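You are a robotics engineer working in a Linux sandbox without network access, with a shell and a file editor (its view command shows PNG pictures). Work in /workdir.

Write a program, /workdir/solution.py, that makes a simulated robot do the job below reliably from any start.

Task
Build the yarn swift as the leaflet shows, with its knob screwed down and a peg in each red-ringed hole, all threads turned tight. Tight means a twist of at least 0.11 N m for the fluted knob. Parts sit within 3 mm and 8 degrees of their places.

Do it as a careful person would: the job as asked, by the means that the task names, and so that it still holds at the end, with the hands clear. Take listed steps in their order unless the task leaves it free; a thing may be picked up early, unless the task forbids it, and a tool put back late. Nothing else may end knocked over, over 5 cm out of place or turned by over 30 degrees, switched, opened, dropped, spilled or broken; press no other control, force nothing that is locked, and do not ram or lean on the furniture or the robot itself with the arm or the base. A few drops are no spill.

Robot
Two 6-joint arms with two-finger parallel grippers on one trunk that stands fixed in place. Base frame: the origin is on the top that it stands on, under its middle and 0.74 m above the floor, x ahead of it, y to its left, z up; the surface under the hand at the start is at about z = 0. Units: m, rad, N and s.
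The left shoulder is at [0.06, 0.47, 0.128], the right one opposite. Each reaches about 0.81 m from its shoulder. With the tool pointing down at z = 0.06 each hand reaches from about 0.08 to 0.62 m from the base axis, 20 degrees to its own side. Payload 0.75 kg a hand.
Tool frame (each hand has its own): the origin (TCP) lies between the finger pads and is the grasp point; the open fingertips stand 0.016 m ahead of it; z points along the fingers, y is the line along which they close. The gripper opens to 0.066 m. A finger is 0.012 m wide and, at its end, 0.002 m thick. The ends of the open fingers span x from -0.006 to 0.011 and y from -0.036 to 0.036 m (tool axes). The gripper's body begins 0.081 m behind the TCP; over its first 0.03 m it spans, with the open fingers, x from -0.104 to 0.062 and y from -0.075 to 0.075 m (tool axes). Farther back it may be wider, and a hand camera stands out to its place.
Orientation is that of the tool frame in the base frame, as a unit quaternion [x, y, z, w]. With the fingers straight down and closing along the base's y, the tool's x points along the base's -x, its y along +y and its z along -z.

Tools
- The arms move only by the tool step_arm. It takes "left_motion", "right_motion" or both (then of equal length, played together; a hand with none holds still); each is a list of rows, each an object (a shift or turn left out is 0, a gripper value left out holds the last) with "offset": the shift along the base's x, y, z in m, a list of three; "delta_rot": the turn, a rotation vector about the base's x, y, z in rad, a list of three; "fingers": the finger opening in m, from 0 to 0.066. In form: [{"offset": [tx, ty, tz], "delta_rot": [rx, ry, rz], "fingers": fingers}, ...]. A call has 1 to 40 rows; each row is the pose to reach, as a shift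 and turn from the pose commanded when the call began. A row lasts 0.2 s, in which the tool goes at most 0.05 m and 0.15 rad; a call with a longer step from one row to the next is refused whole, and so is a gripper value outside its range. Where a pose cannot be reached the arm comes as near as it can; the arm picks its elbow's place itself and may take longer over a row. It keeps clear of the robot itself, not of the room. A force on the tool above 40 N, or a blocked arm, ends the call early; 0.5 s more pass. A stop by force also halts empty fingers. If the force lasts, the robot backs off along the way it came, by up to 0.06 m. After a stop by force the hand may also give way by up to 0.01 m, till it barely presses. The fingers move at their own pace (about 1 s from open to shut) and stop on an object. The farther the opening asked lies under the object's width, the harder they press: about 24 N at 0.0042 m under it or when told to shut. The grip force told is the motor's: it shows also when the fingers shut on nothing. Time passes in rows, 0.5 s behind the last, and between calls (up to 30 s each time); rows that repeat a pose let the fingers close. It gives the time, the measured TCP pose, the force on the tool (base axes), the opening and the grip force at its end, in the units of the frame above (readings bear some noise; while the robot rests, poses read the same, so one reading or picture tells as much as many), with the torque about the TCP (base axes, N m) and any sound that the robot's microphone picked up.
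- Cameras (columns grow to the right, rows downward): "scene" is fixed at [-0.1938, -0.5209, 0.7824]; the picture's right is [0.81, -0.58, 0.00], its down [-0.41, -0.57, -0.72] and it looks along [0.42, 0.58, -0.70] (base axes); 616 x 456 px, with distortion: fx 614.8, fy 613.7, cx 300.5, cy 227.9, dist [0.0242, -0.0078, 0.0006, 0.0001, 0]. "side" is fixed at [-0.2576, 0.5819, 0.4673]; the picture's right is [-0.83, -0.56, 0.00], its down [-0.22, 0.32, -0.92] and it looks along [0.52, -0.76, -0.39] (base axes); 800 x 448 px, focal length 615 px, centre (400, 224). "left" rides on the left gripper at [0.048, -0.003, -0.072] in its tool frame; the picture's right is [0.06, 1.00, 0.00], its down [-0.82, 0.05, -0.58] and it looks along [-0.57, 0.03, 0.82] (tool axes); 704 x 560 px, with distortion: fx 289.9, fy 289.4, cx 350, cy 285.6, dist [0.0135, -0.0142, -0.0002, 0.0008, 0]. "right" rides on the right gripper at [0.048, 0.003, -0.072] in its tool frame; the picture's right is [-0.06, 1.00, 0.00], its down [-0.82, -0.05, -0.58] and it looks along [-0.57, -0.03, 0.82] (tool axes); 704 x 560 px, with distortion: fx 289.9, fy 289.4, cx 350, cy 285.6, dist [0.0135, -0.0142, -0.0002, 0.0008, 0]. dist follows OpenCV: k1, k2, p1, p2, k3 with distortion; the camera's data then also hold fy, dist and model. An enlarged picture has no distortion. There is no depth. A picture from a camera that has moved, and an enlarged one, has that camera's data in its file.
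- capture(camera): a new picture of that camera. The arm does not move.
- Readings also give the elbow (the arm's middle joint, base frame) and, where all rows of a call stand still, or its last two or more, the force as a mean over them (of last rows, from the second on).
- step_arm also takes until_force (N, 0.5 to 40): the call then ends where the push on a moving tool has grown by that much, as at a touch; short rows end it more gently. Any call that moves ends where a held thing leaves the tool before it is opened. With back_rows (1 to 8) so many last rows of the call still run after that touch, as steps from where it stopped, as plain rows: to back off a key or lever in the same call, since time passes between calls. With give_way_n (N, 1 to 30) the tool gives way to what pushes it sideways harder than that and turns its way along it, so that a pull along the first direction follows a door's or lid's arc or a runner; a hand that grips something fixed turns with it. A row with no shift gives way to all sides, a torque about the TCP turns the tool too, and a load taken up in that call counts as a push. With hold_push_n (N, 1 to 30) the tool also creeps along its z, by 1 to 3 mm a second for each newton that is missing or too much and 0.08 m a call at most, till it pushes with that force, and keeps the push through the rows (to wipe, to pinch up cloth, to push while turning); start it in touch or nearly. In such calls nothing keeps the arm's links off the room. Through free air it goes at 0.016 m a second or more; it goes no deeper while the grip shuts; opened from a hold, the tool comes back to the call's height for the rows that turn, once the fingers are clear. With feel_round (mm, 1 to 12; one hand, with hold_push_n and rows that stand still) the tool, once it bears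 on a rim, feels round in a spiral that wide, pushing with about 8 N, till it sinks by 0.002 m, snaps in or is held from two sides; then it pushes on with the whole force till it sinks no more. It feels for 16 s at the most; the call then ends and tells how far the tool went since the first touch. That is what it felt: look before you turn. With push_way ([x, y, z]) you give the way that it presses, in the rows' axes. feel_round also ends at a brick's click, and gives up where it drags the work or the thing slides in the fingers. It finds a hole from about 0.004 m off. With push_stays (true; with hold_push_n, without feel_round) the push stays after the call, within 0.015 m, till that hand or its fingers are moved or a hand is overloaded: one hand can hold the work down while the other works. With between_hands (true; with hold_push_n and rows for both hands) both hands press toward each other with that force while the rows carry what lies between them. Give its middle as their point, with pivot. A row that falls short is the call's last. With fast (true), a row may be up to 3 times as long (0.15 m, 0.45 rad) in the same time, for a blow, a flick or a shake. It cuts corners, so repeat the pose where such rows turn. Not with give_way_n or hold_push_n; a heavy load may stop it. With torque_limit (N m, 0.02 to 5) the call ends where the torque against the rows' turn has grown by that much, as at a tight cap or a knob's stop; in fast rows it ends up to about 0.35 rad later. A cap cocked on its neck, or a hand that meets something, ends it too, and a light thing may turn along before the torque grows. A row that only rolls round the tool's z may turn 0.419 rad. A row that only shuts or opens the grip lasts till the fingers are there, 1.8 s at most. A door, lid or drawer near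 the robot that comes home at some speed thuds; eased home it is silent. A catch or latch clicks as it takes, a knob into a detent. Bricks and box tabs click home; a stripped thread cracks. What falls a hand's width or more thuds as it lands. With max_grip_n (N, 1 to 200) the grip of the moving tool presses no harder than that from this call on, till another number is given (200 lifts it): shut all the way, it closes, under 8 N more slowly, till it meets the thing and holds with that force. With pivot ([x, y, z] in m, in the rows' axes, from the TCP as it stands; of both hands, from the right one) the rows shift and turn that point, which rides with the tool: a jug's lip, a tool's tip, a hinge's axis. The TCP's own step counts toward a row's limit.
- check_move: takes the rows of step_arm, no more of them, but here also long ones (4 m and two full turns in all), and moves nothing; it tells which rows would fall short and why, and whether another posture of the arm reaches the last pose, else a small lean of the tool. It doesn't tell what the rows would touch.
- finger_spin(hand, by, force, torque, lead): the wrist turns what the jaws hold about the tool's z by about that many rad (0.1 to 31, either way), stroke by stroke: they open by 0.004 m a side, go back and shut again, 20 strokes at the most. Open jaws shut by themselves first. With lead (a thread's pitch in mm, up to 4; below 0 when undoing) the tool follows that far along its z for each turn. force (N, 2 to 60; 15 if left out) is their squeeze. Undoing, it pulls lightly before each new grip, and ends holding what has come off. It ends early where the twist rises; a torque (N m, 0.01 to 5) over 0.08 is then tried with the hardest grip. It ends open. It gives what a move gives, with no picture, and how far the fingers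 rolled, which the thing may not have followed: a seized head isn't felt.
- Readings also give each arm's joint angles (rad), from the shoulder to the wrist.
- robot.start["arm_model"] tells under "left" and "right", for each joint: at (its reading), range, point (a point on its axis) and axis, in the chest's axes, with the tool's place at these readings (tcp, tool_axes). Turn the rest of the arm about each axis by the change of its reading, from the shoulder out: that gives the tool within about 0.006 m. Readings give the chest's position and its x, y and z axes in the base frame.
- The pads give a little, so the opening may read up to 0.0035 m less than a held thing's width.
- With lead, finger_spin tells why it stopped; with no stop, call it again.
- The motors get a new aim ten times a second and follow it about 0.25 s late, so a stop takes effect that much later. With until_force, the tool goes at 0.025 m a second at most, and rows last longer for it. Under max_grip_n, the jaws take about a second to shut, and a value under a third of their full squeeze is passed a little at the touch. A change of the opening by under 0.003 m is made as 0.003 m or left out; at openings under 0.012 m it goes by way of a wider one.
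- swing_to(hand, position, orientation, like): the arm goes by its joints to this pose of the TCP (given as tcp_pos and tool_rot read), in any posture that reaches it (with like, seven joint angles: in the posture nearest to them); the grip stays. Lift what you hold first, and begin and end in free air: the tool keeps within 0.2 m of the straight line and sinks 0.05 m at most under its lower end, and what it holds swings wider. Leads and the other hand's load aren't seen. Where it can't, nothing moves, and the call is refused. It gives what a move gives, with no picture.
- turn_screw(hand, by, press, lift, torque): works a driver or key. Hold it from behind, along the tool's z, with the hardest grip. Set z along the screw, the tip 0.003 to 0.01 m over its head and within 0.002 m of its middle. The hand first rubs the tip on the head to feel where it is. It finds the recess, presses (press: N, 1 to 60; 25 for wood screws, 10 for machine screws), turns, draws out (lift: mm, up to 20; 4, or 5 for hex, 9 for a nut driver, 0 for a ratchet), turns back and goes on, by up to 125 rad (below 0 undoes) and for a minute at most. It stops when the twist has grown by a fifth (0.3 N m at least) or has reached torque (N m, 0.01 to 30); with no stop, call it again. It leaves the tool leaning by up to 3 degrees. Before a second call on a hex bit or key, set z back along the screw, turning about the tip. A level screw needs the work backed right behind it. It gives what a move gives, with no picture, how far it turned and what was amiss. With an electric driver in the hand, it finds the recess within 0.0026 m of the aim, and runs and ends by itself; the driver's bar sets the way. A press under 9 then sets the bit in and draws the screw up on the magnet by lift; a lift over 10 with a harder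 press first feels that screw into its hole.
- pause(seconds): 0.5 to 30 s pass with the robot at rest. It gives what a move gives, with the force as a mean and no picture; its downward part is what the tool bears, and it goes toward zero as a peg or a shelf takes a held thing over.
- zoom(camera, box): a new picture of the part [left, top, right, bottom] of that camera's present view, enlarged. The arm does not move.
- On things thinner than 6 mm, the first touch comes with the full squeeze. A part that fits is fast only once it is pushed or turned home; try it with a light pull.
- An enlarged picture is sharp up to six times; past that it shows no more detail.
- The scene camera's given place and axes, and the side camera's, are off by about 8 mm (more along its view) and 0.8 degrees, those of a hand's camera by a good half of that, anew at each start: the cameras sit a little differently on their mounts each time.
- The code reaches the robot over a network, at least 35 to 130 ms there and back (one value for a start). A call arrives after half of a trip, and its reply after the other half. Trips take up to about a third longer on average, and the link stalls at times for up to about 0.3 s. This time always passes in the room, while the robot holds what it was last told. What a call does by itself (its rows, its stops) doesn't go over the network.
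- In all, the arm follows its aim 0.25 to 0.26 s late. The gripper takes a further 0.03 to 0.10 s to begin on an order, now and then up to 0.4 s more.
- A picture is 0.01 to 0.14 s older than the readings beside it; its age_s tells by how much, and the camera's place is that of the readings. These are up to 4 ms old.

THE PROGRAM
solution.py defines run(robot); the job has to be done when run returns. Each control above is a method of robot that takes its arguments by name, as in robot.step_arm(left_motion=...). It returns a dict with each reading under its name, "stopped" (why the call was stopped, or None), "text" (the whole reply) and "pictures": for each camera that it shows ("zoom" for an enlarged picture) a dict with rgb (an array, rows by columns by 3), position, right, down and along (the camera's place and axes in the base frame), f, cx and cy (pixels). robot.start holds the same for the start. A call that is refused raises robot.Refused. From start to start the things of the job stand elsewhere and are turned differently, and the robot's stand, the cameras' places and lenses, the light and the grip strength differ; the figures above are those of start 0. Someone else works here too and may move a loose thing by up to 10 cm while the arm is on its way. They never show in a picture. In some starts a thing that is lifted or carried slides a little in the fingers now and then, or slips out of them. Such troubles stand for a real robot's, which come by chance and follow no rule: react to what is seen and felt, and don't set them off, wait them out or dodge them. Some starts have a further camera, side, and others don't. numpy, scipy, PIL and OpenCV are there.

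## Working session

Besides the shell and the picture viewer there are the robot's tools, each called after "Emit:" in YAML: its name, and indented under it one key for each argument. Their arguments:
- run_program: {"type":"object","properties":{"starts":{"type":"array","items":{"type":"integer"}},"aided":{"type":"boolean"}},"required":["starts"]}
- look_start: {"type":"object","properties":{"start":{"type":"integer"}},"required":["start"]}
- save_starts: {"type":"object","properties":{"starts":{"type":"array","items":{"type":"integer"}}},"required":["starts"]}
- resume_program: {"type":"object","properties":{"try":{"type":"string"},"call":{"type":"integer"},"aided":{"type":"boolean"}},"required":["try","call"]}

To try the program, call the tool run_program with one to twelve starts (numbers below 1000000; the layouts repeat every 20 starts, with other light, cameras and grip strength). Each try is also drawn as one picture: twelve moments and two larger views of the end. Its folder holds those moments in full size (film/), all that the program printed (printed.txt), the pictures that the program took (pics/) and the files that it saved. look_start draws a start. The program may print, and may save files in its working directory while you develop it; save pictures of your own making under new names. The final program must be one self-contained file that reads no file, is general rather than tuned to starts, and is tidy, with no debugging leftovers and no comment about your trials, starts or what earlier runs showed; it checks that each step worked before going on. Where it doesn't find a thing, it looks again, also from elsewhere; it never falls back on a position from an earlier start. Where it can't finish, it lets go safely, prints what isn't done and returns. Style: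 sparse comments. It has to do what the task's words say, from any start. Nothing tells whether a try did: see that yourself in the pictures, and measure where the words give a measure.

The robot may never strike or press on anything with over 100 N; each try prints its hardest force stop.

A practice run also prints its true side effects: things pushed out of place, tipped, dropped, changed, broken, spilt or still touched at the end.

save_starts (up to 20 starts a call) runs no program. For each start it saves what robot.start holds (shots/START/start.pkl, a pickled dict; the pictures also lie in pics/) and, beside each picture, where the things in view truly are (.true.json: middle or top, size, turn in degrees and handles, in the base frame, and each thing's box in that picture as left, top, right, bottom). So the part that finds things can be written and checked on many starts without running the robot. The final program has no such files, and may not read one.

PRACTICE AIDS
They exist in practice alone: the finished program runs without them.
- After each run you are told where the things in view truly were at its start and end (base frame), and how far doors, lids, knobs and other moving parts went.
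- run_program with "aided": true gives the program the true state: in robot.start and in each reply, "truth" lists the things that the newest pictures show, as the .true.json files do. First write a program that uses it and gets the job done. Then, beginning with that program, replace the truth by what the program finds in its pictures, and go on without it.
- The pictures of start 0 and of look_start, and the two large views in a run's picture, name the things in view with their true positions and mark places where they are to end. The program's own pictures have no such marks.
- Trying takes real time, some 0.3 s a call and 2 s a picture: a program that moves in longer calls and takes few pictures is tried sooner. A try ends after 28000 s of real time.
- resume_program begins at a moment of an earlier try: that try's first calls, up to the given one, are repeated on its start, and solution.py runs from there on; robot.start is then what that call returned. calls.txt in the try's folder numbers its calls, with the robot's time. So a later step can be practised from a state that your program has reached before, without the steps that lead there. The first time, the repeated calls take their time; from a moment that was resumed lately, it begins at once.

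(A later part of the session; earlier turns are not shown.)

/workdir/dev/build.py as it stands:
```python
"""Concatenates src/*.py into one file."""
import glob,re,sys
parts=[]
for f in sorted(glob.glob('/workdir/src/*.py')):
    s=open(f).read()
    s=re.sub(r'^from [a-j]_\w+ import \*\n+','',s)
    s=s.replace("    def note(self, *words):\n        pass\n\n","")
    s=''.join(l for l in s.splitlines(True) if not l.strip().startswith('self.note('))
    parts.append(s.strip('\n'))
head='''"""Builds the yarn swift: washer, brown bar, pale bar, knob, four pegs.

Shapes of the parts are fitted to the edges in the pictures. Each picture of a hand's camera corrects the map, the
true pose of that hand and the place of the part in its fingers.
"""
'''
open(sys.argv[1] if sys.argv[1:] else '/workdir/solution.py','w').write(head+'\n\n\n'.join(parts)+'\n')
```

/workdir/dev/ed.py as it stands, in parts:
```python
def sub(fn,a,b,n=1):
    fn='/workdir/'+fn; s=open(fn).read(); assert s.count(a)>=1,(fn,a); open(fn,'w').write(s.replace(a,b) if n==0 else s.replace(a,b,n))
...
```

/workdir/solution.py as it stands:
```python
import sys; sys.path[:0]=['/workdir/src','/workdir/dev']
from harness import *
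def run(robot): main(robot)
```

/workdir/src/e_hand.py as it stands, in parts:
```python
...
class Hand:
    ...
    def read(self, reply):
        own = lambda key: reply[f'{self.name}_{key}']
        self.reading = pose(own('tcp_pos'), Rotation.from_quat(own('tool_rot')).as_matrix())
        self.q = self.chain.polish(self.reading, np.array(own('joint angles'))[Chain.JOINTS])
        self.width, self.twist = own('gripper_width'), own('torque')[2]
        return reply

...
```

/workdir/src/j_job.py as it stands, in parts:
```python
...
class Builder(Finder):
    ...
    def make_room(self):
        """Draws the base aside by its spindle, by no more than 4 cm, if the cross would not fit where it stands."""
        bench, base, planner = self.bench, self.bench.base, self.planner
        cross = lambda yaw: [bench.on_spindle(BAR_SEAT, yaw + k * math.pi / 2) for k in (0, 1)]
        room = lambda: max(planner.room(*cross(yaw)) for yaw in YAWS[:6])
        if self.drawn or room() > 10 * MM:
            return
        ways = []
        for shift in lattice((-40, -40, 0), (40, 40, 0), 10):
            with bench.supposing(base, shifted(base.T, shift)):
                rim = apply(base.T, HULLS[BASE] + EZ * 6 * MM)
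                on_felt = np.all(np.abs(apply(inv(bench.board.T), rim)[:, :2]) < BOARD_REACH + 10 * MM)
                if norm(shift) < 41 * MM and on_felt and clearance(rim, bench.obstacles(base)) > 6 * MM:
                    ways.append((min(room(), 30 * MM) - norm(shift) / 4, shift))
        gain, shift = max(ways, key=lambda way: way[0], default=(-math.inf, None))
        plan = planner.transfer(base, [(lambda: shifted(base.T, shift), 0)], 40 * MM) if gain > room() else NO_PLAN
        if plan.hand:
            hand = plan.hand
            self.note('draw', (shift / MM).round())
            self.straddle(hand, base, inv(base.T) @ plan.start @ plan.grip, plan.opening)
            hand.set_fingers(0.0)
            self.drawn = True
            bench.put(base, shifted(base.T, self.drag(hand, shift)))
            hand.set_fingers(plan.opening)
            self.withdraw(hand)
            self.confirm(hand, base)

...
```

Emit:
run_program:
  starts: [3184,3196,3204,3216,3101,3103,3105,3107,3109,3111,3113,3114]

```text
start 3184: the program ran to its end; ended at 916 s after 451 calls; force stops 0; side effects: none; picture: runs/068_start3184/film.png
truly, at the start (base frame, m): swift base middle [0.325, 0.074, 0.044], turned -88.0 degrees; thick bearing washer middle [0.255, 0.188, 0.013], turned 165.0 degrees; brown swift arm middle [0.236, -0.251, 0.008], turned 175.0 degrees; pale swift arm middle [0.242, -0.056, 0.017], turned -3.0 degrees; skein peg middle [0.292, -0.171, 0.063], turned -90.0 degrees; skein peg middle [0.291, 0.289, 0.063], turned -90.0 degrees; skein peg middle [0.202, -0.172, 0.063], turned -90.0 degrees; skein peg middle [0.201, 0.288, 0.063], turned -90.0 degrees; fluted knob middle [0.244, -0.132, 0.02], turned 98.0 degrees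; green felt board middle [0.257, 0.059, 0.013], turned -90.0 degrees; swift leaflet middle [0.53, 0.05, 0.133], turned -90.0 degrees
truly, at the end (base frame, m): swift base middle [0.282, 0.076, 0.044], turned -91.0 degrees; thick bearing washer middle [0.282, 0.075, 0.047], turned 147.0 degrees; brown swift arm middle [0.282, 0.076, 0.059], turned -168.0 degrees; pale swift arm middle [0.282, 0.076, 0.059], turned -79.0 degrees; skein peg middle [0.307, -0.046, 0.107], turned -75.0 degrees; skein peg middle [0.258, 0.199, 0.103], turned -108.0 degrees; skein peg middle [0.16, 0.05, 0.105], turned -76.0 degrees; skein peg middle [0.404, 0.101, 0.105], turned -90.0 degrees; fluted knob middle [0.282, 0.076, 0.079], turned 124.0 degrees
{bro F0.39 [224, -260, 1]} {bro F0.33 [317, -253, 11]} {bro F0.51 [225, -261, 0]} draw [-40.   0.   0.]
washer l c4 t0 @38: 36 34 32 25 7 3 1 r0 r0
brown r c4 t0 @79: 14 2 -0
brown r c14 t20 @100: 26 22 17 r-0 r-0
pale l c2 t10 @131: 17 12 8 r-0 r0
knob r c2 t20 @162: 15 4 0
knob l c3 t0 @182: grip [-0.2  0.1] 1 9 k8.1 k7.1 k6.1 k5.0 k4.2 k3.0 k1.9 ~-3 ~21 ~29
peg r c0 t10 @282: 12 9 4 1 r0 r-0
peg l c0 t10 @315: 13 9 5 -0 r-0 r-0
peg l c0 t0 @346: 13 14 14 10 5 1 r1 r1
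peg r c0 t0 @402: 13 13 13 9 5 1 r1 r0 inspect 
left: 0 calls 452

start 3196: the program ran to its end; ended at 819 s after 410 calls; force stops 0; side effects: none; picture: runs/068_start3196/film.png
truly, at the start (base frame, m): swift base middle [0.361, -0.042, 0.044], turned -74.0 degrees; thick bearing washer middle [0.285, 0.082, 0.013], turned -122.0 degrees; brown swift arm middle [0.133, -0.104, 0.016], turned -73.0 degrees; pale swift arm middle [0.4, 0.269, 0.017], turned 91.0 degrees; skein peg middle [0.344, -0.178, 0.063], turned -89.0 degrees; skein peg middle [0.336, 0.282, 0.063], turned -89.0 degrees; skein peg middle [0.254, -0.179, 0.063], turned -89.0 degrees; skein peg middle [0.246, 0.281, 0.063], turned -89.0 degrees; fluted knob middle [0.421, -0.168, 0.02], turned -57.0 degrees
truly, at the end (base frame, m): swift base middle [0.344, -0.026, 0.044], turned -74.0 degrees; thick bearing washer middle [0.343, -0.026, 0.047], turned -144.0 degrees; brown swift arm middle [0.344, -0.026, 0.059], turned -134.0 degrees; pale swift arm middle [0.344, -0.026, 0.059], turned -44.0 degrees; skein peg middle [0.436, -0.113, 0.103], turned -86.0 degrees; skein peg middle [0.254, 0.06, 0.107], turned -120.0 degrees; skein peg middle [0.258, -0.116, 0.105], turned -134.0 degrees; skein peg middle [0.431, 0.064, 0.105], turned -88.0 degrees; fluted knob middle [0.344, -0.026, 0.079], turned -7.0 degrees
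{pal F0.38 [408, 288, 9]} draw [-20.  20.   0.]
washer l c5 t10 @32: 33 24 9 4 3 r-0 r-0
brown r c4 t0 @62: 28 26 24 19 17 r0 r0
pale l c2 t10 @103: 17 12 9 r-0 r-0
knob r c6 t0 @133: grip [ 0.3 -0.1] 1 9 k8.1 k7.3 k6.1 k5.3 k4.2 k3.4 k2.1 ~15 ~18 ~18 ~17 ~21
peg l c1 t20 @239: 7 5 1 r-0 r0
peg r c0 t10 @266: 10 3 0 r0 r0
peg r c0 t0 @292: 12 9 2 0 r-0 r0
peg l c0 t0 @319: 13 13 14 14 15 11 5 2 0 r1 r0 inspect 
left: 0 calls 411

start 3204: the program ran to its end; ended at 884 s after 423 calls; force stops 0; side effects: none; picture: runs/068_start3204/film.png
truly, at the start (base frame, m): swift base middle [0.325, 0.074, 0.044], turned -88.0 degrees; thick bearing washer middle [0.254, 0.188, 0.013], turned 165.0 degrees; brown swift arm middle [0.236, -0.251, 0.008], turned 175.0 degrees; pale swift arm middle [0.242, -0.056, 0.017], turned -3.0 degrees; skein peg middle [0.292, -0.171, 0.063], turned -90.0 degrees; skein peg middle [0.291, 0.289, 0.063], turned -90.0 degrees; skein peg middle [0.202, -0.171, 0.063], turned -90.0 degrees; skein peg middle [0.201, 0.289, 0.063], turned -90.0 degrees; fluted knob middle [0.244, -0.132, 0.02], turned 98.0 degrees; swift leaflet middle [0.53, 0.05, 0.133], turned -90.0 degrees
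truly, at the end (base frame, m): swift base middle [0.287, 0.074, 0.044], turned -93.0 degrees; thick bearing washer middle [0.286, 0.075, 0.047], turned 159.0 degrees; brown swift arm middle [0.287, 0.073, 0.059], turned -34.0 degrees; pale swift arm middle [0.287, 0.073, 0.059], turned 56.0 degrees; skein peg middle [0.216, -0.031, 0.103], turned -75.0 degrees; skein peg middle [0.356, 0.176, 0.107], turned -105.0 degrees; skein peg middle [0.391, 0.003, 0.105], turned -91.0 degrees; skein peg middle [0.183, 0.143, 0.105], turned -95.0 degrees; fluted knob middle [0.287, 0.074, 0.079], turned 84.0 degrees
draw [-40.   0.   0.]
washer l c4 t0 @37: 34 25 9 5 1 r-0 r-0
brown r c4 t0 @64: 14 3 0
brown r c14 t10 @84: 24 20 17 r0 r0 TURN90
pale r c2 t10 @126: ![stopped in row 9 (right hand): SLIP L43] {pal r0.74 [232, -54, 10]}
pale r c2 t10 @141: 18 16 11 6 r-1 r-1
knob r c2 t10 @174: 16 4 -0
knob l c3 t0 @192: ![the knob is not where it was L65] {kno l0.71 [129, -51, 9]}
knob l c3 t0 @200: grip [1.2 0.5] 1 9 k8.8 k7.1 k6.2 k5.2 k4.0 k3.2 k2.0 ~13 ~13 ~16 ~14 ~16 ~17 ~36
peg r c1 t20 @300: 11 6 0 r0 r0
peg l c0 t0 @328: 11 6 6 3 1 r0 r0
peg l c0 t0 @360: 12 10 5 1 r-0 r0
peg r c0 t0 @388: 12 10 6 2 1 r0 r0 inspect 
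left: 0 calls 424

start 3216: the program ran to its end; ended at 885 s after 441 calls; force stops 0; side effects: none; picture: runs/068_start3216/film.png
truly, at the start (base frame, m): swift base middle [0.361, -0.042, 0.044], turned -74.0 degrees; thick bearing washer middle [0.285, 0.082, 0.013], turned -122.0 degrees; brown swift arm middle [0.133, -0.104, 0.016], turned -73.0 degrees; pale swift arm middle [0.4, 0.269, 0.017], turned 91.0 degrees; skein peg middle [0.344, -0.178, 0.063], turned -89.0 degrees; skein peg middle [0.336, 0.282, 0.063], turned -89.0 degrees; skein peg middle [0.254, -0.179, 0.063], turned -89.0 degrees; skein peg middle [0.246, 0.281, 0.063], turned -89.0 degrees; fluted knob middle [0.421, -0.168, 0.02], turned -57.0 degrees; green felt board middle [0.305, 0.052, 0.013], turned -89.0 degrees; swift leaflet middle [0.58, 0.05, 0.133], turned -90.0 degrees; blue felt board middle [0.4, -0.216, -0.151], turned -90.0 degrees
truly, at the end (base frame, m): swift base middle [0.344, -0.027, 0.044], turned -75.0 degrees; thick bearing washer middle [0.343, -0.027, 0.047], turned -144.0 degrees; brown swift arm middle [0.344, -0.027, 0.059], turned -143.0 degrees; pale swift arm middle [0.344, -0.027, 0.059], turned -54.0 degrees; skein peg middle [0.244, -0.102, 0.105], turned -75.0 degrees; skein peg middle [0.271, 0.073, 0.107], turned -120.0 degrees; skein peg middle [0.418, -0.129, 0.103], turned -104.0 degrees; skein peg middle [0.445, 0.047, 0.105], turned -104.0 degrees; fluted knob middle [0.344, -0.027, 0.079], turned -53.0 degrees
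{kno F0.60 [435, -153, 9]} draw [-20.  20.   0.]
washer l c5 t10 @31: 32 24 13 7 2 r-0 r-0
brown r c4 t0 @66: 27 21 17 r0 r0
pale l c2 t10 @94: 18 12 9 r9 r-0 r0
knob r c6 t0 @126: grip [1.6 0. ] 0 12 11 9 k8.0 k7.8 k6.1 k5.4 k4.2 k3.1 k2.1 ~15 ~20 ~15 ~17 ~14 ~20 ~35
peg l c1 t20 @249: 13 13 13 13 11 6 1 r-1 r0 TURN-15
peg r c0 t0 @346: 12 10 5 1 r0 r0
peg l c0 t0 @378: 11 7 4 1 r0 r0
peg r c0 t0 @412: 11 7 1 r-0 r-0 inspect 
left: 0 calls 442

start 3101: the program ran to its end; ended at 749 s after 368 calls; force stops 0; side effects: none; picture: runs/068_start3101/film.png
truly, at the start (base frame, m): swift base middle [0.35, 0.05, 0.044], turned -90.0 degrees; thick bearing washer middle [0.367, 0.236, 0.013], turned 152.0 degrees; brown swift arm middle [0.206, 0.037, 0.017], turned -102.0 degrees; pale swift arm middle [0.475, 0.05, 0.017], turned -90.0 degrees; skein peg middle [0.395, -0.18, 0.063], turned -90.0 degrees; skein peg middle [0.395, 0.28, 0.063], turned -90.0 degrees; skein peg middle [0.305, -0.18, 0.063], turned -90.0 degrees; skein peg middle [0.305, 0.28, 0.063], turned -90.0 degrees; fluted knob middle [0.411, -0.11, 0.02], turned 135.0 degrees; green felt board middle [0.36, 0.05, 0.013], turned -90.0 degrees; swift leaflet middle [0.63, 0.05, 0.133], turned -90.0 degrees
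truly, at the end (base frame, m): swift base middle [0.349, 0.051, 0.044], turned -90.0 degrees; thick bearing washer middle [0.349, 0.051, 0.047], turned 7.0 degrees; brown swift arm middle [0.349, 0.051, 0.059], turned -106.0 degrees; pale swift arm middle [0.349, 0.051, 0.059], turned -16.0 degrees; skein peg middle [0.315, -0.069, 0.105], turned -75.0 degrees; skein peg middle [0.469, 0.017, 0.105], turned -106.0 degrees; skein peg middle [0.228, 0.085, 0.105], turned -61.0 degrees; skein peg middle [0.383, 0.171, 0.105], turned -91.0 degrees; fluted knob middle [0.349, 0.051, 0.079], turned 83.0 degrees
washer l c6 t10 @23: 33 25 9 5 1 r-0 r-0
brown l c3 t0 @52: 25 21 17 r1 r0
pale l c2 t10 @77: ![stopped in row 6 (left hand): SLIP L29] {pal l0.77 [482, 53, 9]}
pale l c2 t20 @90: 18 14 9 r-1 r-1
knob r c1 t10 @118: <slid [3, 0, -2] [1, -4, 0] L44> 16 4 -1
knob l c5 t0 @138: grip [0.1 0.1] 1 9 k8.3 k7.3 k6.2 k5.2 k4.0 k3.2 k2.0 ~17 ~20 ~19 ~17 ~21 ~27
peg l c2 t30 @234: 12 12 11 6 2 -0 r-0 r0
peg r c1 t20 @272: 13 10 6 4 1 r-1 r0
peg l c0 t0 @308: 11 5 1 r-0 r0
peg r c0 t0 @334: 12 9 4 1 r-0 r-0 inspect 
left: 0 calls 369

start 3103: the program ran to its end; ended at 843 s after 407 calls; force stops 0; side effects: none; picture: runs/068_start3103/film.png
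truly, at the start (base frame, m): swift base middle [0.342, 0.068, 0.044], turned -90.0 degrees; thick bearing washer middle [0.372, 0.255, 0.013], turned -96.0 degrees; brown swift arm middle [0.184, -0.056, 0.017], turned -79.0 degrees; pale swift arm middle [0.467, 0.069, 0.017], turned -90.0 degrees; skein peg middle [0.387, -0.162, 0.063], turned -90.0 degrees; skein peg middle [0.386, 0.298, 0.063], turned -90.0 degrees; skein peg middle [0.297, -0.162, 0.063], turned -90.0 degrees; skein peg middle [0.296, 0.298, 0.063], turned -90.0 degrees; fluted knob middle [0.379, -0.112, 0.02], turned 172.0 degrees; green felt board middle [0.352, 0.068, 0.013], turned -90.0 degrees; swift leaflet middle [0.63, 0.05, 0.133], turned -90.0 degrees
truly, at the end (base frame, m): swift base middle [0.338, 0.071, 0.044], turned -94.0 degrees; thick bearing washer middle [0.337, 0.071, 0.047], turned 63.0 degrees; brown swift arm middle [0.338, 0.071, 0.059], turned -110.0 degrees; pale swift arm middle [0.338, 0.071, 0.059], turned -20.0 degrees; skein peg middle [0.294, -0.045, 0.105], turned -75.0 degrees; skein peg middle [0.222, 0.113, 0.107], turned -106.0 degrees; skein peg middle [0.457, 0.028, 0.103], turned -86.0 degrees; skein peg middle [0.382, 0.189, 0.105], turned -102.0 degrees; fluted knob middle [0.338, 0.071, 0.079], turned 156.0 degrees
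{kno F0.36 [464, 207, 21]} {kno F0.45 [179, -206, 0]} {kno F0.40 [294, 5, 9]} {kno F0.44 [198, 289, 2]} {kno l0.47 [399, 303, 9]} {kno l0.42 [349, 61, 39]} {kno r0.53 [389, -118, 9]}
washer l c6 t10 @23: 32 20 9 4 0 r-0 r-0
brown l c4 t0 @51: 25 20 17 r-0 r-0
pale l c1 t10 @76: 17 13 8 r-1 r-0
knob r c3 t20 @104: <slid [3, 0, 4] [1, 0, 0] L41> 13 8 2 -1
knob l c4 t0 @128: grip [ 1.9 -0.2] 2 9 k8.6 k7.7 k7.2 k5.6 k5.1 k3.8 k2.8 k1.5 ~10 ~10 ~10 ~7 ~10 ~7 ~8 ~12 ~12 ~16 ~10 ~13 ~4 ~26
peg r c3 t40 @242: 13 13 <slid [4, 0, -4] [0, 5, 0] L70> 13 13 13 13 11 9 5 1 r0 r0
peg l c0 t0 @320: 11 7 3 1 r1 r1
peg l c0 t0 @347: 11 6 0 r0 r0
peg r c0 t0 @372: 11 5 -0 r-0 r-0 inspect 
left: 0 calls 408

start 3105: the program ran to its end; ended at 828 s after 395 calls; force stops 0; side effects: none; picture: runs/068_start3105/film.png
truly, at the start (base frame, m): swift base middle [0.35, 0.05, 0.044], turned -90.0 degrees; thick bearing washer middle [0.394, 0.221, 0.013], turned 37.0 degrees; brown swift arm middle [0.248, 0.244, 0.017], turned -89.0 degrees; pale swift arm middle [0.475, 0.05, 0.017], turned -90.0 degrees; skein peg middle [0.395, -0.18, 0.063], turned -90.0 degrees; skein peg middle [0.395, 0.28, 0.063], turned -90.0 degrees; skein peg middle [0.305, -0.18, 0.063], turned -90.0 degrees; skein peg middle [0.305, 0.28, 0.063], turned -90.0 degrees; fluted knob middle [0.378, -0.118, 0.02], turned -70.0 degrees; green felt board middle [0.36, 0.05, 0.013], turned -90.0 degrees; swift leaflet middle [0.63, 0.05, 0.133], turned -90.0 degrees
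truly, at the end (base frame, m): swift base middle [0.35, 0.05, 0.044], turned -90.0 degrees; thick bearing washer middle [0.349, 0.05, 0.047], turned -66.0 degrees; brown swift arm middle [0.349, 0.051, 0.059], turned -106.0 degrees; pale swift arm middle [0.349, 0.05, 0.059], turned -16.0 degrees; skein peg middle [0.316, -0.07, 0.105], turned -61.0 degrees; skein peg middle [0.383, 0.171, 0.105], turned -106.0 degrees; skein peg middle [0.23, 0.086, 0.105], turned -60.0 degrees; skein peg middle [0.47, 0.016, 0.105], turned -95.0 degrees; fluted knob middle [0.35, 0.05, 0.079], turned 147.0 degrees
washer l c5 t10 @17: 33 25 11 6 1 r-0 r-0
brown l c3 t0 @48: 27 23 20 17 r0 r1
pale l c2 t10 @77: 18 16 11 7 r-0 r-0
knob r c3 t10 @112: 16 4 -1
knob l c5 t0 @134: ![the knob is not where it was L49] {kno l0.60 [247, -119, 9]}
knob r c1 t0 @142: 13 8 3 1 -0
knob l c3 t0 @166: grip [0.  0.1] 1 8 k8.0 k8.5 k6.2 k5.2 k3.9 k2.8 k1.8 ~14 ~22
peg l c1 t30 @263: 13 13 <slid [-2, 1, 1] [0, -2, 0] L81> 12 9 5 0 r0 r0
peg r c1 t20 @303: 10 6 3 1 r0 r1
peg r c0 t0 @338: 10 5 1 r0 r-0
peg l c0 t0 @366: 11 6 1 r-0 r0 inspect 
left: 0 calls 396

start 3107: the program ran to its end; ended at 843 s after 423 calls; force stops 0; side effects: none; picture: runs/068_start3107/film.png
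truly, at the start (base frame, m): swift base middle [0.35, 0.05, 0.044], turned -90.0 degrees; thick bearing washer middle [0.368, 0.216, 0.013], turned -143.0 degrees; brown swift arm middle [0.219, -0.117, 0.017], turned 88.0 degrees; pale swift arm middle [0.474, -0.093, 0.017], turned -95.0 degrees; skein peg middle [0.395, -0.18, 0.063], turned -90.0 degrees; skein peg middle [0.395, 0.28, 0.063], turned -90.0 degrees; skein peg middle [0.305, -0.18, 0.063], turned -90.0 degrees; skein peg middle [0.305, 0.28, 0.063], turned -90.0 degrees; fluted knob middle [0.407, -0.075, 0.02], turned 100.0 degrees; green felt board middle [0.36, 0.05, 0.013], turned -90.0 degrees; swift leaflet middle [0.63, 0.05, 0.133], turned -90.0 degrees
truly, at the end (base frame, m): swift base middle [0.35, 0.051, 0.044], turned -90.0 degrees; thick bearing washer middle [0.35, 0.051, 0.047], turned -141.0 degrees; brown swift arm middle [0.35, 0.051, 0.059], turned -121.0 degrees; pale swift arm middle [0.35, 0.051, 0.059], turned -31.0 degrees; skein peg middle [0.285, -0.056, 0.105], turned -74.0 degrees; skein peg middle [0.242, 0.116, 0.103], turned -116.0 degrees; skein peg middle [0.455, -0.014, 0.107], turned -88.0 degrees; skein peg middle [0.415, 0.158, 0.105], turned -104.0 degrees; fluted knob middle [0.35, 0.051, 0.079], turned 115.0 degrees
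{bro F0.57 [228, -133, 9]} {pal F0.45 [484, -111, 9]} {pal F0.45 [385, -518, -3]}
washer l c4 t0 @18: 32 19 9 4 1 r-0 r0
brown l c7 t10 @51: 26 24 19 14 r0 r0
pale r c5 t10 @86: 19 18 16 9 r-0 r-0 TURN30
knob r c1 t0 @138: 16 3 -0
knob l c4 t0 @158: grip [1.1 0.2] 0 10 8 k8.5 k7.7 k7.7 k6.6 k4.7 k4.2 k2.4 ~16 ~15 ~18 ~16 ~16 ~18 ~28
peg r c1 t30 @265: 11 7 2 1 r0 r0
peg l c0 t0 @299: 14 14 14 11 5 2 2 r2 r1
peg l c0 t0 @357: 13 11 6 0 r0 r0
peg r c0 t0 @388: 12 9 4 1 r0 r-0 inspect 
left: 0 calls 424

start 3109: the program ran to its end; ended at 822 s after 410 calls; force stops 0; side effects: none; picture: runs/068_start3109/film.png
truly, at the start (base frame, m): swift base middle [0.35, 0.05, 0.044], turned -90.0 degrees; thick bearing washer middle [0.41, 0.155, 0.013], turned -175.0 degrees; brown swift arm middle [0.204, -0.019, 0.017], turned 93.0 degrees; pale swift arm middle [0.475, 0.05, 0.017], turned -90.0 degrees; skein peg middle [0.395, -0.18, 0.063], turned -90.0 degrees; skein peg middle [0.395, 0.28, 0.063], turned -90.0 degrees; skein peg middle [0.305, -0.18, 0.063], turned -90.0 degrees; skein peg middle [0.305, 0.28, 0.063], turned -90.0 degrees; fluted knob middle [0.414, -0.079, 0.02], turned 161.0 degrees; green felt board middle [0.36, 0.05, 0.013], turned -90.0 degrees; swift leaflet middle [0.635, 0.058, 0.133], turned -90.0 degrees
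truly, at the end (base frame, m): swift base middle [0.35, 0.051, 0.044], turned -90.0 degrees; thick bearing washer middle [0.35, 0.051, 0.047], turned -76.0 degrees; brown swift arm middle [0.35, 0.051, 0.059], turned 77.0 degrees; pale swift arm middle [0.35, 0.051, 0.059], turned -12.0 degrees; skein peg middle [0.322, -0.071, 0.105], turned -65.0 degrees; skein peg middle [0.379, 0.173, 0.105], turned -105.0 degrees; skein peg middle [0.228, 0.076, 0.105], turned -60.0 degrees; skein peg middle [0.473, 0.026, 0.105], turned -86.0 degrees; fluted knob middle [0.35, 0.051, 0.079], turned 38.0 degrees
{pal F0.45 [486, 39, 7]}
washer l c4 t0 @17: 33 24 11 6 1 r0 r0
brown l c2 t0 @46: 25 22 15 r-0 r-0
pale l c2 t10 @71: <slid [1, 0, 4] [0, 4, 0] L32> 19 15 10 8 r-1 r-0
knob r c1 t0 @108: 16 4 0
knob l c5 t0 @130: grip [0.9 0.1] 0 9 k8.2 k7.2 k6.0 k5.2 k4.1 k3.0 k1.9 ~15 ~13 ~18 ~15 ~16 ~19 ~15 ~18 ~31
peg l c1 t30 @236: 13 8 4 0 r-0 r0
peg r c1 t20 @272: 14 14 10 5 1 r-1 r0
peg r c0 t0 @343: 11 6 1 r-1 r-0
peg l c0 t0 @377: 12 10 5 0 r-0 r0 inspect 
left: 0 calls 411

start 3111: the program ran to its end; ended at 787 s after 390 calls; force stops 0; side effects: none; picture: runs/068_start3111/film.png
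truly, at the start (base frame, m): swift base middle [0.35, -0.05, 0.044], turned -90.0 degrees; thick bearing washer middle [0.409, 0.063, 0.013], turned 101.0 degrees; brown swift arm middle [0.249, 0.259, 0.015], turned 94.0 degrees; pale swift arm middle [0.475, -0.05, 0.017], turned -90.0 degrees; skein peg middle [0.395, -0.28, 0.063], turned -90.0 degrees; skein peg middle [0.395, 0.18, 0.063], turned -90.0 degrees; skein peg middle [0.305, -0.28, 0.063], turned -90.0 degrees; skein peg middle [0.305, 0.18, 0.063], turned -90.0 degrees; fluted knob middle [0.468, -0.263, 0.02], turned -67.0 degrees; green felt board middle [0.36, -0.05, 0.013], turned -90.0 degrees; swift leaflet middle [0.632, -0.067, 0.133], turned -90.0 degrees
truly, at the end (base frame, m): swift base middle [0.35, -0.052, 0.044], turned -90.0 degrees; thick bearing washer middle [0.35, -0.052, 0.047], turned 127.0 degrees; brown swift arm middle [0.349, -0.052, 0.059], turned 105.0 degrees; pale swift arm middle [0.349, -0.052, 0.059], turned -165.0 degrees; skein peg middle [0.382, -0.173, 0.105], turned -75.0 degrees; skein peg middle [0.317, 0.069, 0.105], turned -105.0 degrees; skein peg middle [0.47, -0.02, 0.105], turned -87.0 degrees; skein peg middle [0.229, -0.084, 0.105], turned -157.0 degrees; fluted knob middle [0.35, -0.052, 0.079], turned -22.0 degrees
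{kno F0.44 [216, 218, 0]}
washer l c5 t20 @17: 33 25 25 r0 r-0
brown l c4 t10 @50: 23 20 17 r17 r-0 r-0
pale r c2 t10 @79: <slid [1, 0, 4] [-1, 4, 0] L32> 17 14 9 r-1 r-1
knob r c3 t0 @118: grip [0.2 0. ] 0 12 9 <slid [0, 0, -2] [0, -4, 0] L49> k8.0 k7.2 k6.0 k5.1 k4.1 k3.0 k2.1 ~17 ~16 ~20 ~20 ~20 ~27
peg r c1 t30 @232: 11 7 1 r0 r0
peg l c1 t20 @268: 9 4 2 2 r-0 r0
peg l c0 t0 @301: 12 12 13 12 12 7 3 -0 r-0 r-0
peg r c0 t0 @354: 11 8 2 0 r0 r0 inspect 
left: 0 calls 391

start 3113: the program ran to its end; ended at 822 s after 393 calls; force stops 0; side effects: none; picture: runs/068_start3113/film.png
truly, at the start (base frame, m): swift base middle [0.346, -0.023, 0.044], turned 8.0 degrees; thick bearing washer middle [0.412, 0.146, 0.013], turned -151.0 degrees; brown swift arm middle [0.235, 0.0, 0.017], turned -90.0 degrees; pale swift arm middle [0.475, 0.0, 0.017], turned -90.0 degrees; skein peg middle [0.395, -0.23, 0.063], turned -90.0 degrees; skein peg middle [0.395, 0.23, 0.063], turned -90.0 degrees; skein peg middle [0.305, -0.23, 0.063], turned -90.0 degrees; skein peg middle [0.305, 0.23, 0.063], turned -90.0 degrees; fluted knob middle [0.359, -0.145, 0.02], turned 158.0 degrees; green felt board middle [0.36, 0.0, 0.013], turned -90.0 degrees; swift leaflet middle [0.63, -0.02, 0.133], turned -90.0 degrees
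truly, at the end (base frame, m): swift base middle [0.346, -0.023, 0.044], turned 7.0 degrees; thick bearing washer middle [0.346, -0.023, 0.047], turned -172.0 degrees; brown swift arm middle [0.346, -0.024, 0.059], turned -46.0 degrees; pale swift arm middle [0.345, -0.024, 0.059], turned -136.0 degrees; skein peg middle [0.255, -0.111, 0.103], turned -57.0 degrees; skein peg middle [0.259, 0.066, 0.105], turned -119.0 degrees; skein peg middle [0.432, -0.115, 0.105], turned -89.0 degrees; skein peg middle [0.435, 0.062, 0.107], turned -92.0 degrees; fluted knob middle [0.346, -0.023, 0.079], turned -136.0 degrees
{was F0.32 [403, 134, 9]}
washer l c5 t10 @19: 32 21 10 4 2 r0 r0
brown r c8 t10 @50: 24 19 16 r0 r0
pale r c2 t20 @79: 17 12 8 r-1 r-1 TURN30
knob r c4 t0 @124: <slid [-4, 0, -1] [2, 2, 0] L43> grip [-5.4  0.1] 3 15 3 -1 ![the knob sits askew in the fingers L48]
knob r c5 t0 @150: grip [0.5 0.1] 2 9 k8.8 k7.1 k6.2 k5.2 k4.1 k3.2 k2.0 ~18 ~18 ~22
peg l c1 t20 @249: 13 13 12 9 5 0 r-0 r0
peg r c0 t10 @294: 10 7 2 0 r0 r0
peg r c0 t0 @323: 12 6 2 0 r1 r0
peg l c0 t0 @349: 12 12 12 8 4 -0 r0 r-0 inspect 
left: 0 calls 394

start 3114: the program ran to its end; ended at 736 s after 337 calls; force stops 0; side effects: none; picture: runs/068_start3114/film.png
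truly, at the start (base frame, m): swift base middle [0.35, 0.05, 0.044], turned -90.0 degrees; thick bearing washer middle [0.392, 0.22, 0.013], turned 70.0 degrees; brown swift arm middle [0.223, 0.308, 0.017], turned -82.0 degrees; pale swift arm middle [0.476, 0.004, 0.017], turned -90.0 degrees; skein peg middle [0.395, -0.18, 0.063], turned -90.0 degrees; skein peg middle [0.395, 0.28, 0.063], turned -90.0 degrees; skein peg middle [0.305, -0.18, 0.063], turned -90.0 degrees; skein peg middle [0.305, 0.28, 0.063], turned -90.0 degrees; fluted knob middle [0.39, -0.071, 0.02], turned 40.0 degrees; green felt board middle [0.36, 0.05, 0.013], turned -90.0 degrees; swift leaflet middle [0.63, 0.05, 0.133], turned -90.0 degrees; blue felt board middle [0.45, -0.216, -0.151], turned -90.0 degrees
truly, at the end (base frame, m): swift base middle [0.349, 0.051, 0.044], turned -90.0 degrees; thick bearing washer middle [0.349, 0.051, 0.047], turned 142.0 degrees; brown swift arm middle [0.349, 0.051, 0.059], turned -105.0 degrees; pale swift arm middle [0.348, 0.051, 0.059], turned -16.0 degrees; skein peg middle [0.228, 0.085, 0.105], turned -60.0 degrees; skein peg middle [0.469, 0.017, 0.105], turned -105.0 degrees; skein peg middle [0.315, -0.069, 0.105], turned -74.0 degrees; skein peg middle [0.381, 0.171, 0.105], turned -105.0 degrees; fluted knob middle [0.349, 0.051, 0.079], turned -68.0 degrees
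washer l c5 t10 @19: 33 22 10 5 1 r-0 r0
brown l c3 t0 @49: 25 20 16 r0 r0
pale l c2 t20 @74: 16 11 9 r-1 r-1
knob r c1 t0 @101: 16 3 -0
knob l c3 t0 @121: grip [-0.3  0.2] 1 10 k7.5 k6.6 k5.5 k4.6 k3.4 k2.6 k1.3 ~15 ~17 ~19 ~19 ~19 ~19 ~18 ~31
peg l c1 t30 @216: 11 8 3 1 r-1 r0
peg r c1 t20 @250: 11 8 4 0 r1 r1
peg l c0 t0 @278: 10 5 1 r-0 r0
peg r c0 t0 @304: 11 6 1 r-0 r-0 inspect 
left: 0 calls 338
```

```bash
cd /workdir; cp -r src src_v10; python - <<'E'
import glob,re,collections
c=collections.Counter(); n=0
for f in sorted(glob.glob('runs/*/printed.txt')):
    s=open(f).read()
    if 'washer' not in s or 'inject' in s or 'DROP' in s: continue
    if 'inspect' in s: n+=1
    for l in s.splitlines():
        if 'SLIP' in l:
            c[l.split()[0]]+=1
            if l.split()[0] in('knob','peg'): print(f,l[:230])
print(n,c)
E
```

```text
78 Counter({'washer': 4, 'pale': 2})
```

```bash
cd /workdir; python dev/build.py; wc solution.py; awk 'length>120' solution.py | head -3; python - <<'E'
import ast,re,collections
src=open('solution.py').read(); t=ast.parse(src)
names=collections.Counter()
for n in ast.walk(t):
    if isinstance(n,ast.Name) and isinstance(n.ctx,ast.Load): names[n.id]+=1
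    if isinstance(n,ast.Attribute) and isinstance(n.ctx,ast.Load): names[n.attr]+=1
for n in ast.walk(t):
    if isinstance(n,(ast.FunctionDef,ast.ClassDef)) and not names[n.name] and not n.name.startswith('__'): print('unused def',n.name)
    if isinstance(n,(ast.Import,ast.ImportFrom)):
        for a in n.names:
            if not names[a.asname or a.name]: print('unused import',a.name)
    if isinstance(n,ast.Attribute) and isinstance(n.ctx,ast.Store) and not names[n.attr]: print('unused attr',n.attr)
    if isinstance(n,ast.FunctionDef):
        st={x.id for x in ast.walk(n) if isinstance(x,ast.Name) and isinstance(x.ctx,ast.Store)}|{a.arg for a in n.args.args}
        ld={x.id for x in ast.walk(n) if isinstance(x,ast.Name) and isinstance(x.ctx,ast.Load)}
        if st-ld-{'_','self'}: print('unused local',n.name,st-ld-{'_','self'})
for n in t.body:
    if isinstance(n,ast.Assign):
        for x in ast.walk(n):
            if isinstance(x,ast.Name) and isinstance(x.ctx,ast.Store) and not names[x.id]: print('unused global',x.id)
E
grep -n "note(\|open(\|print(\|truth\|pickle\|sleep" solution.py; grep -n "#" solution.py; sed -n 1,30p solution.py
```

```text
  2219  13626 108878 solution.py
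unused def run
unused attr off
unused attr off
2193:                print(f'The {hand.name} hand stays where it is: {trouble}')
2210:                print(f'Starting over from here: {trouble}')
2215:            print(f'Not done: {words}')
23:# ---------------------------------------------------------------- geometry
168:# ---------------------------------------------------------------- shapes
362:# ---------------------------------------------------------------- the kit (origins at the middle of the underside)
444:# ---------------------------------------------------------------- fitting shapes to pictures
608:# ---------------------------------------------------------------- one arm
814:# ---------------------------------------------------------------- what stands where
1022:# ---------------------------------------------------------------- planning grasps and ways
1295:# ---------------------------------------------------------------- handling one part
1543:# ---------------------------------------------------------------- finding the parts
1545:# How a thing may rest: the height of its outline from above, the yaws worth trying, and its pose.
1880:# ---------------------------------------------------------------- the job
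"""Builds the yarn swift: washer, brown bar, pale bar, knob, four pegs.

Shapes of the parts are fitted to the edges in the pictures. Each picture of a hand's camera corrects the map, the
true pose of that hand and the place of the part in its fingers.
"""
import math
from collections import namedtuple
from contextlib import contextmanager
from itertools import permutations, product

import cv2
import numpy as np
from scipy import ndimage
from scipy.optimize import linprog
from scipy.spatial import ConvexHull
from scipy.spatial.transform import Rotation

MM = 1e-3
DEG = math.pi / 180
EX, EY, EZ = np.eye(3)


# ---------------------------------------------------------------- geometry

def norm(v):
    return float(np.linalg.norm(v))


def unit(v):
    v = np.asarray(v, float)
```

```bash
cd /workdir; grep -n "\.off\b" src/*.py dev/*.py; cat src/d_fit.py
```

```text
src/d_fit.py:22:        self.support, self.shown, self.off = 0.0, 0, np.zeros(6)
src/d_fit.py:96:            item.off = self.state[6 + 6 * k:12 + 6 * k]
dev/single_035.py:456:        self.support, self.shown, self.off = 0.0, 0, np.zeros(6)
dev/single_035.py:529:            item.off = self.state[6 + 6 * k:12 + 6 * k]
dev/single_041.py:457:        self.support, self.shown, self.off = 0.0, 0, np.zeros(6)
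dev/single_041.py:530:            item.off = self.state[6 + 6 * k:12 + 6 * k]
dev/single_047.py:457:        self.support, self.shown, self.off = 0.0, 0, np.zeros(6)
dev/single_047.py:530:            item.off = self.state[6 + 6 * k:12 + 6 * k]
dev/single_056.py:457:        self.support, self.shown, self.off = 0.0, 0, np.zeros(6)
dev/single_056.py:530:            item.off = self.state[6 + 6 * k:12 + 6 * k]
dev/single_059.py:457:        self.support, self.shown, self.off = 0.0, 0, np.zeros(6)
dev/single_059.py:531:            item.off = self.state[6 + 6 * k:12 + 6 * k]
from c_parts import *


# ---------------------------------------------------------------- fitting shapes to pictures

def spread(shift, turn, axes=None, lever=(0, 0, 0)):
    """How far a pose may be off: mm and degrees along the given axes, turning about origin + lever."""
    R = np.eye(3) if axes is None else axes[:3, :3]
    S = np.zeros((6, 6))
    S[:3, :3] = R * (np.ones(3) * shift * MM)
    S[3:, 3:] = R * (np.ones(3) * turn * DEG)
    S[:3, 3:] = np.cross(lever, S[3:, 3:].T).T
    return S


class Item:
    """A shape in a fit. One that rides is fixed to the camera; one that is unseen only hides others."""

    def __init__(self, shape, T, loose=None, rides=False, unseen=False, parent=None):
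        self.shape, self.T, self.rides, self.unseen, self.parent = shape, T, rides, unseen, parent
        self.loose = np.zeros((6, 6)) if loose is None else loose
        self.support, self.shown, self.off = 0.0, 0, np.zeros(6)

    @property
    def lineage(self):
        return [self] + (self.parent.lineage if self.parent else [])

    @property
    def found(self):
        """The knob's flutes stray from its round shape, so less is asked of it."""
        return self.support > (0.37 if self.shape is KNOB and not self.rides else 0.45) and self.shown > 25

    @property
    def missing(self):
        return self.support < 0.3 and self.shown > 40


class Fit:
    """Moves one camera and some items, each within its spread, onto the edges in that camera's pictures."""

    def __init__(self, pictures, items, camera_loose=None):
        self.pictures, self.items = pictures, items
        self.camera = pictures[0].pose
        self.camera_loose = np.zeros((6, 6)) if camera_loose is None else camera_loose
        self.state = np.zeros(6 + 6 * len(items))
        self.rng = np.random.default_rng(0)
        self.covariance = np.eye(len(self.state))

    def visible(self, picture, item, spacing):
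        eye = apply(inv(item.T), self.camera[:3, 3])
        points, tangents, _ = item.shape.edges(eye, spacing * max(norm(eye), 0.08) / picture.f[0])
        points, tangents = apply(item.T, points), tangents @ item.T[:3, :3].T
        keep = picture.inside(picture.project(points))
        for other in self.items:
            if keep.any():
                back = inv(other.T)
                keep[keep] = ~other.shape.hides(apply(back, points[keep]), apply(back, self.camera[:3, 3]),
                                                -0.15 * MM if other is item else 0.3 * MM)
        return points[keep], tangents[keep]

    def samples(self, picture, spacing, chosen=None):
        """Pixels, normals, groups (two an item: edges across and along it) and derivatives by the state."""
        picture.pose = self.camera
        parts = []
        for k, item in enumerate(self.items):
            if item.unseen or (chosen is not None and item not in chosen):
                continue
            P, tangents = self.visible(picture, item, spacing)
            local = apply(inv(self.camera), P)
            by_point = np.zeros((len(P), 2, 3))
            by_point[:, [0, 1], [0, 1]] = 1
            by_point[:, :, 2] = -local[:, :2] / local[:, 2:]
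            by_point = (by_point * picture.f[:, None] / local[:, 2, None, None]) @ self.camera[:3, :3].T
            about = lambda T: np.concatenate([by_point, np.cross((P - T[:3, 3])[:, None], by_point)], axis=2)
            J = np.zeros((len(P), 2, len(self.state)))
            for mover in item.lineage:
                i = 6 + 6 * self.items.index(mover)
                J[:, :, i:i + 6] = about(mover.T) @ mover.loose
            if not item.rides:
                J[:, :, :6] = -about(self.camera) @ self.camera_loose
            t = np.einsum('nij,nj->ni', by_point, tangents)
            normal = np.c_[-t[:, 1], t[:, 0]] / (np.linalg.norm(t, axis=1)[:, None] + 1e-9)
            parts.append((picture.pixels(local), normal, 2 * k + (np.abs(tangents @ item.T[:3, 0]) > 0.8), J))
        return [np.concatenate(column) for column in zip(*parts)]

    def advance(self, d):
        self.state += d
        camera = moved(self.camera, self.camera_loose @ d[:6])
        own = {item: moved(item.T, item.loose @ d[6 + 6 * k:12 + 6 * k]) @ inv(item.T)
               for k, item in enumerate(self.items)}
        for k, item in enumerate(self.items):
            for mover in item.lineage:
                item.T = own[mover] @ item.T
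            if item.rides:
                item.T = camera @ inv(self.camera) @ item.T
            item.off = self.state[6 + 6 * k:12 + 6 * k]
        self.camera = camera
        for picture in self.pictures:
            picture.pose = camera

    def search(self, item=None, by=None, rounds=2):
        """Coarse search over one item's spread, or the camera's, judged by the edges of the items in by."""
        by = by or ([item] if item else [i for i in self.items if not i.rides])
        first = 6 + 6 * self.items.index(item) if item else 0
        span = slice(first, first + 6)
        picture, limit = self.pictures[0], 60.0
        for _ in range(rounds):
            uv, normal, _, J = self.samples(picture, 5, by)
            if len(uv) < 10:
                return self
            pick = self.rng.permutation(len(uv))[:260]
            uv, normal, J = uv[pick], normal[pick], J[pick][:, :, span]
            way = direction_of(*normal.T)
            stiffness = np.einsum('nia,nib->ab', J, J) / len(uv)
            reach = min(limit, math.sqrt(np.linalg.eigvalsh(stiffness)[-1]) + 1e-3)
            best, scale = np.zeros((1, 6)), (1e3 if limit == 60.0 else reach)
            for blur in [b for b in (16, 8, 4, 2) if b <= max(reach / 2, 2)] + [1]:
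                root = np.linalg.cholesky(np.linalg.inv(np.eye(6) / 1.4 + stiffness / scale ** 2))
                count = 5000 if len(best) == 1 else 2000
                scatter = self.rng.normal(size=(count, 6)) @ root.T
                tries = np.vstack([best, best[np.arange(count) % len(best)] + scatter])
                maps = picture.edge_maps(blur)
                u, v = (np.clip((uv[:, i] + 0.5 + tries @ J[:, i].T) / 2, 0, maps.shape[2 - i] - 1).astype(np.int32)
                        for i in (0, 1))
                score = maps[way, v, u].mean(1) - 0.002 * ((tries + self.state[span]) ** 2).sum(1)
                best, scale = tries[np.argsort(-score)[:40]], 0.7 * blur
            d = np.zeros(len(self.state))
            d[span] = best[0]
            self.advance(d)
            limit = 8.0
        return self

    def refine(self, steps=(2.5, 1.6, 1, 1)):
        for step in steps:
            rows = []
            for picture in self.pictures:
                uv, normal, group, J = self.samples(picture, 5)
                if len(uv):
                    rows.append((*picture.find_edges(uv, normal, step), group, np.einsum('ni,nia->na', normal, J)))
            if not rows:
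                return self
            offset, strength, glare, group, J = (np.concatenate(column) for column in zip(*rows))
            d = np.zeros(len(self.state))
            for _ in range(6):
                weight = strength ** 2 / (1 + ((offset - J @ d) / (0.9 * step)) ** 2) ** 2 / step ** 2
                information = J.T @ (J * weight[:, None]) + np.eye(len(d))
                d = np.linalg.solve(information, J.T @ (weight * offset) - self.state)
            self.advance(d)
        self.covariance = np.linalg.inv(information)
        good = (strength > 0.4) & (np.abs(offset - J @ d) < 1.2 * step)
        counts = np.where(glare & ~good, 0.3, 1.0)
        for k, item in enumerate(self.items):
            parts = [group == 2 * k, group == 2 * k + 1, group // 2 == k]
            if not item.unseen:
                item.shown = int(parts[2].sum())
                item.support = min((good[part].sum() / counts[part].sum() for part in parts
                                    if part.sum() >= min(20, item.shown) > 0), default=0.0)
        return self

    @property
    def support(self):
        return sum(item.support * item.shown for item in self.items) / (sum(item.shown for item in self.items) + 1)

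    def camera_covariance(self):
        return self.camera_loose @ self.covariance[:6, :6] @ self.camera_loose.T
```

```bash
cd /workdir/dev; python - <<'E'
from ed import *
sub('src/d_fit.py',"self.support, self.shown, self.off = 0.0, 0, np.zeros(6)","self.support, self.shown = 0.0, 0")
sub('src/d_fit.py',"""        for k, item in enumerate(self.items):
            for mover in item.lineage:
                item.T = own""","""        for item in self.items:
            for mover in item.lineage:
                item.T = own""")
sub('src/d_fit.py',"            item.off = self.state[6 + 6 * k:12 + 6 * k]\n","")
sub('src/j_job.py',"Draws the base aside by its spindle, by no more than 4 cm, if","Draws the base aside by its spindle, by up to about 4 cm, if")
E
cd ..; python dev/build.py; awk 'length>120' solution.py; python -c "import solution"; cp solution.py dev/single_069.py; rm -rf src_v10; cp -r src src_v10; df -h /workdir | tail -1
```

```text
/dev/vda        252G   20G   62G  25% /
```

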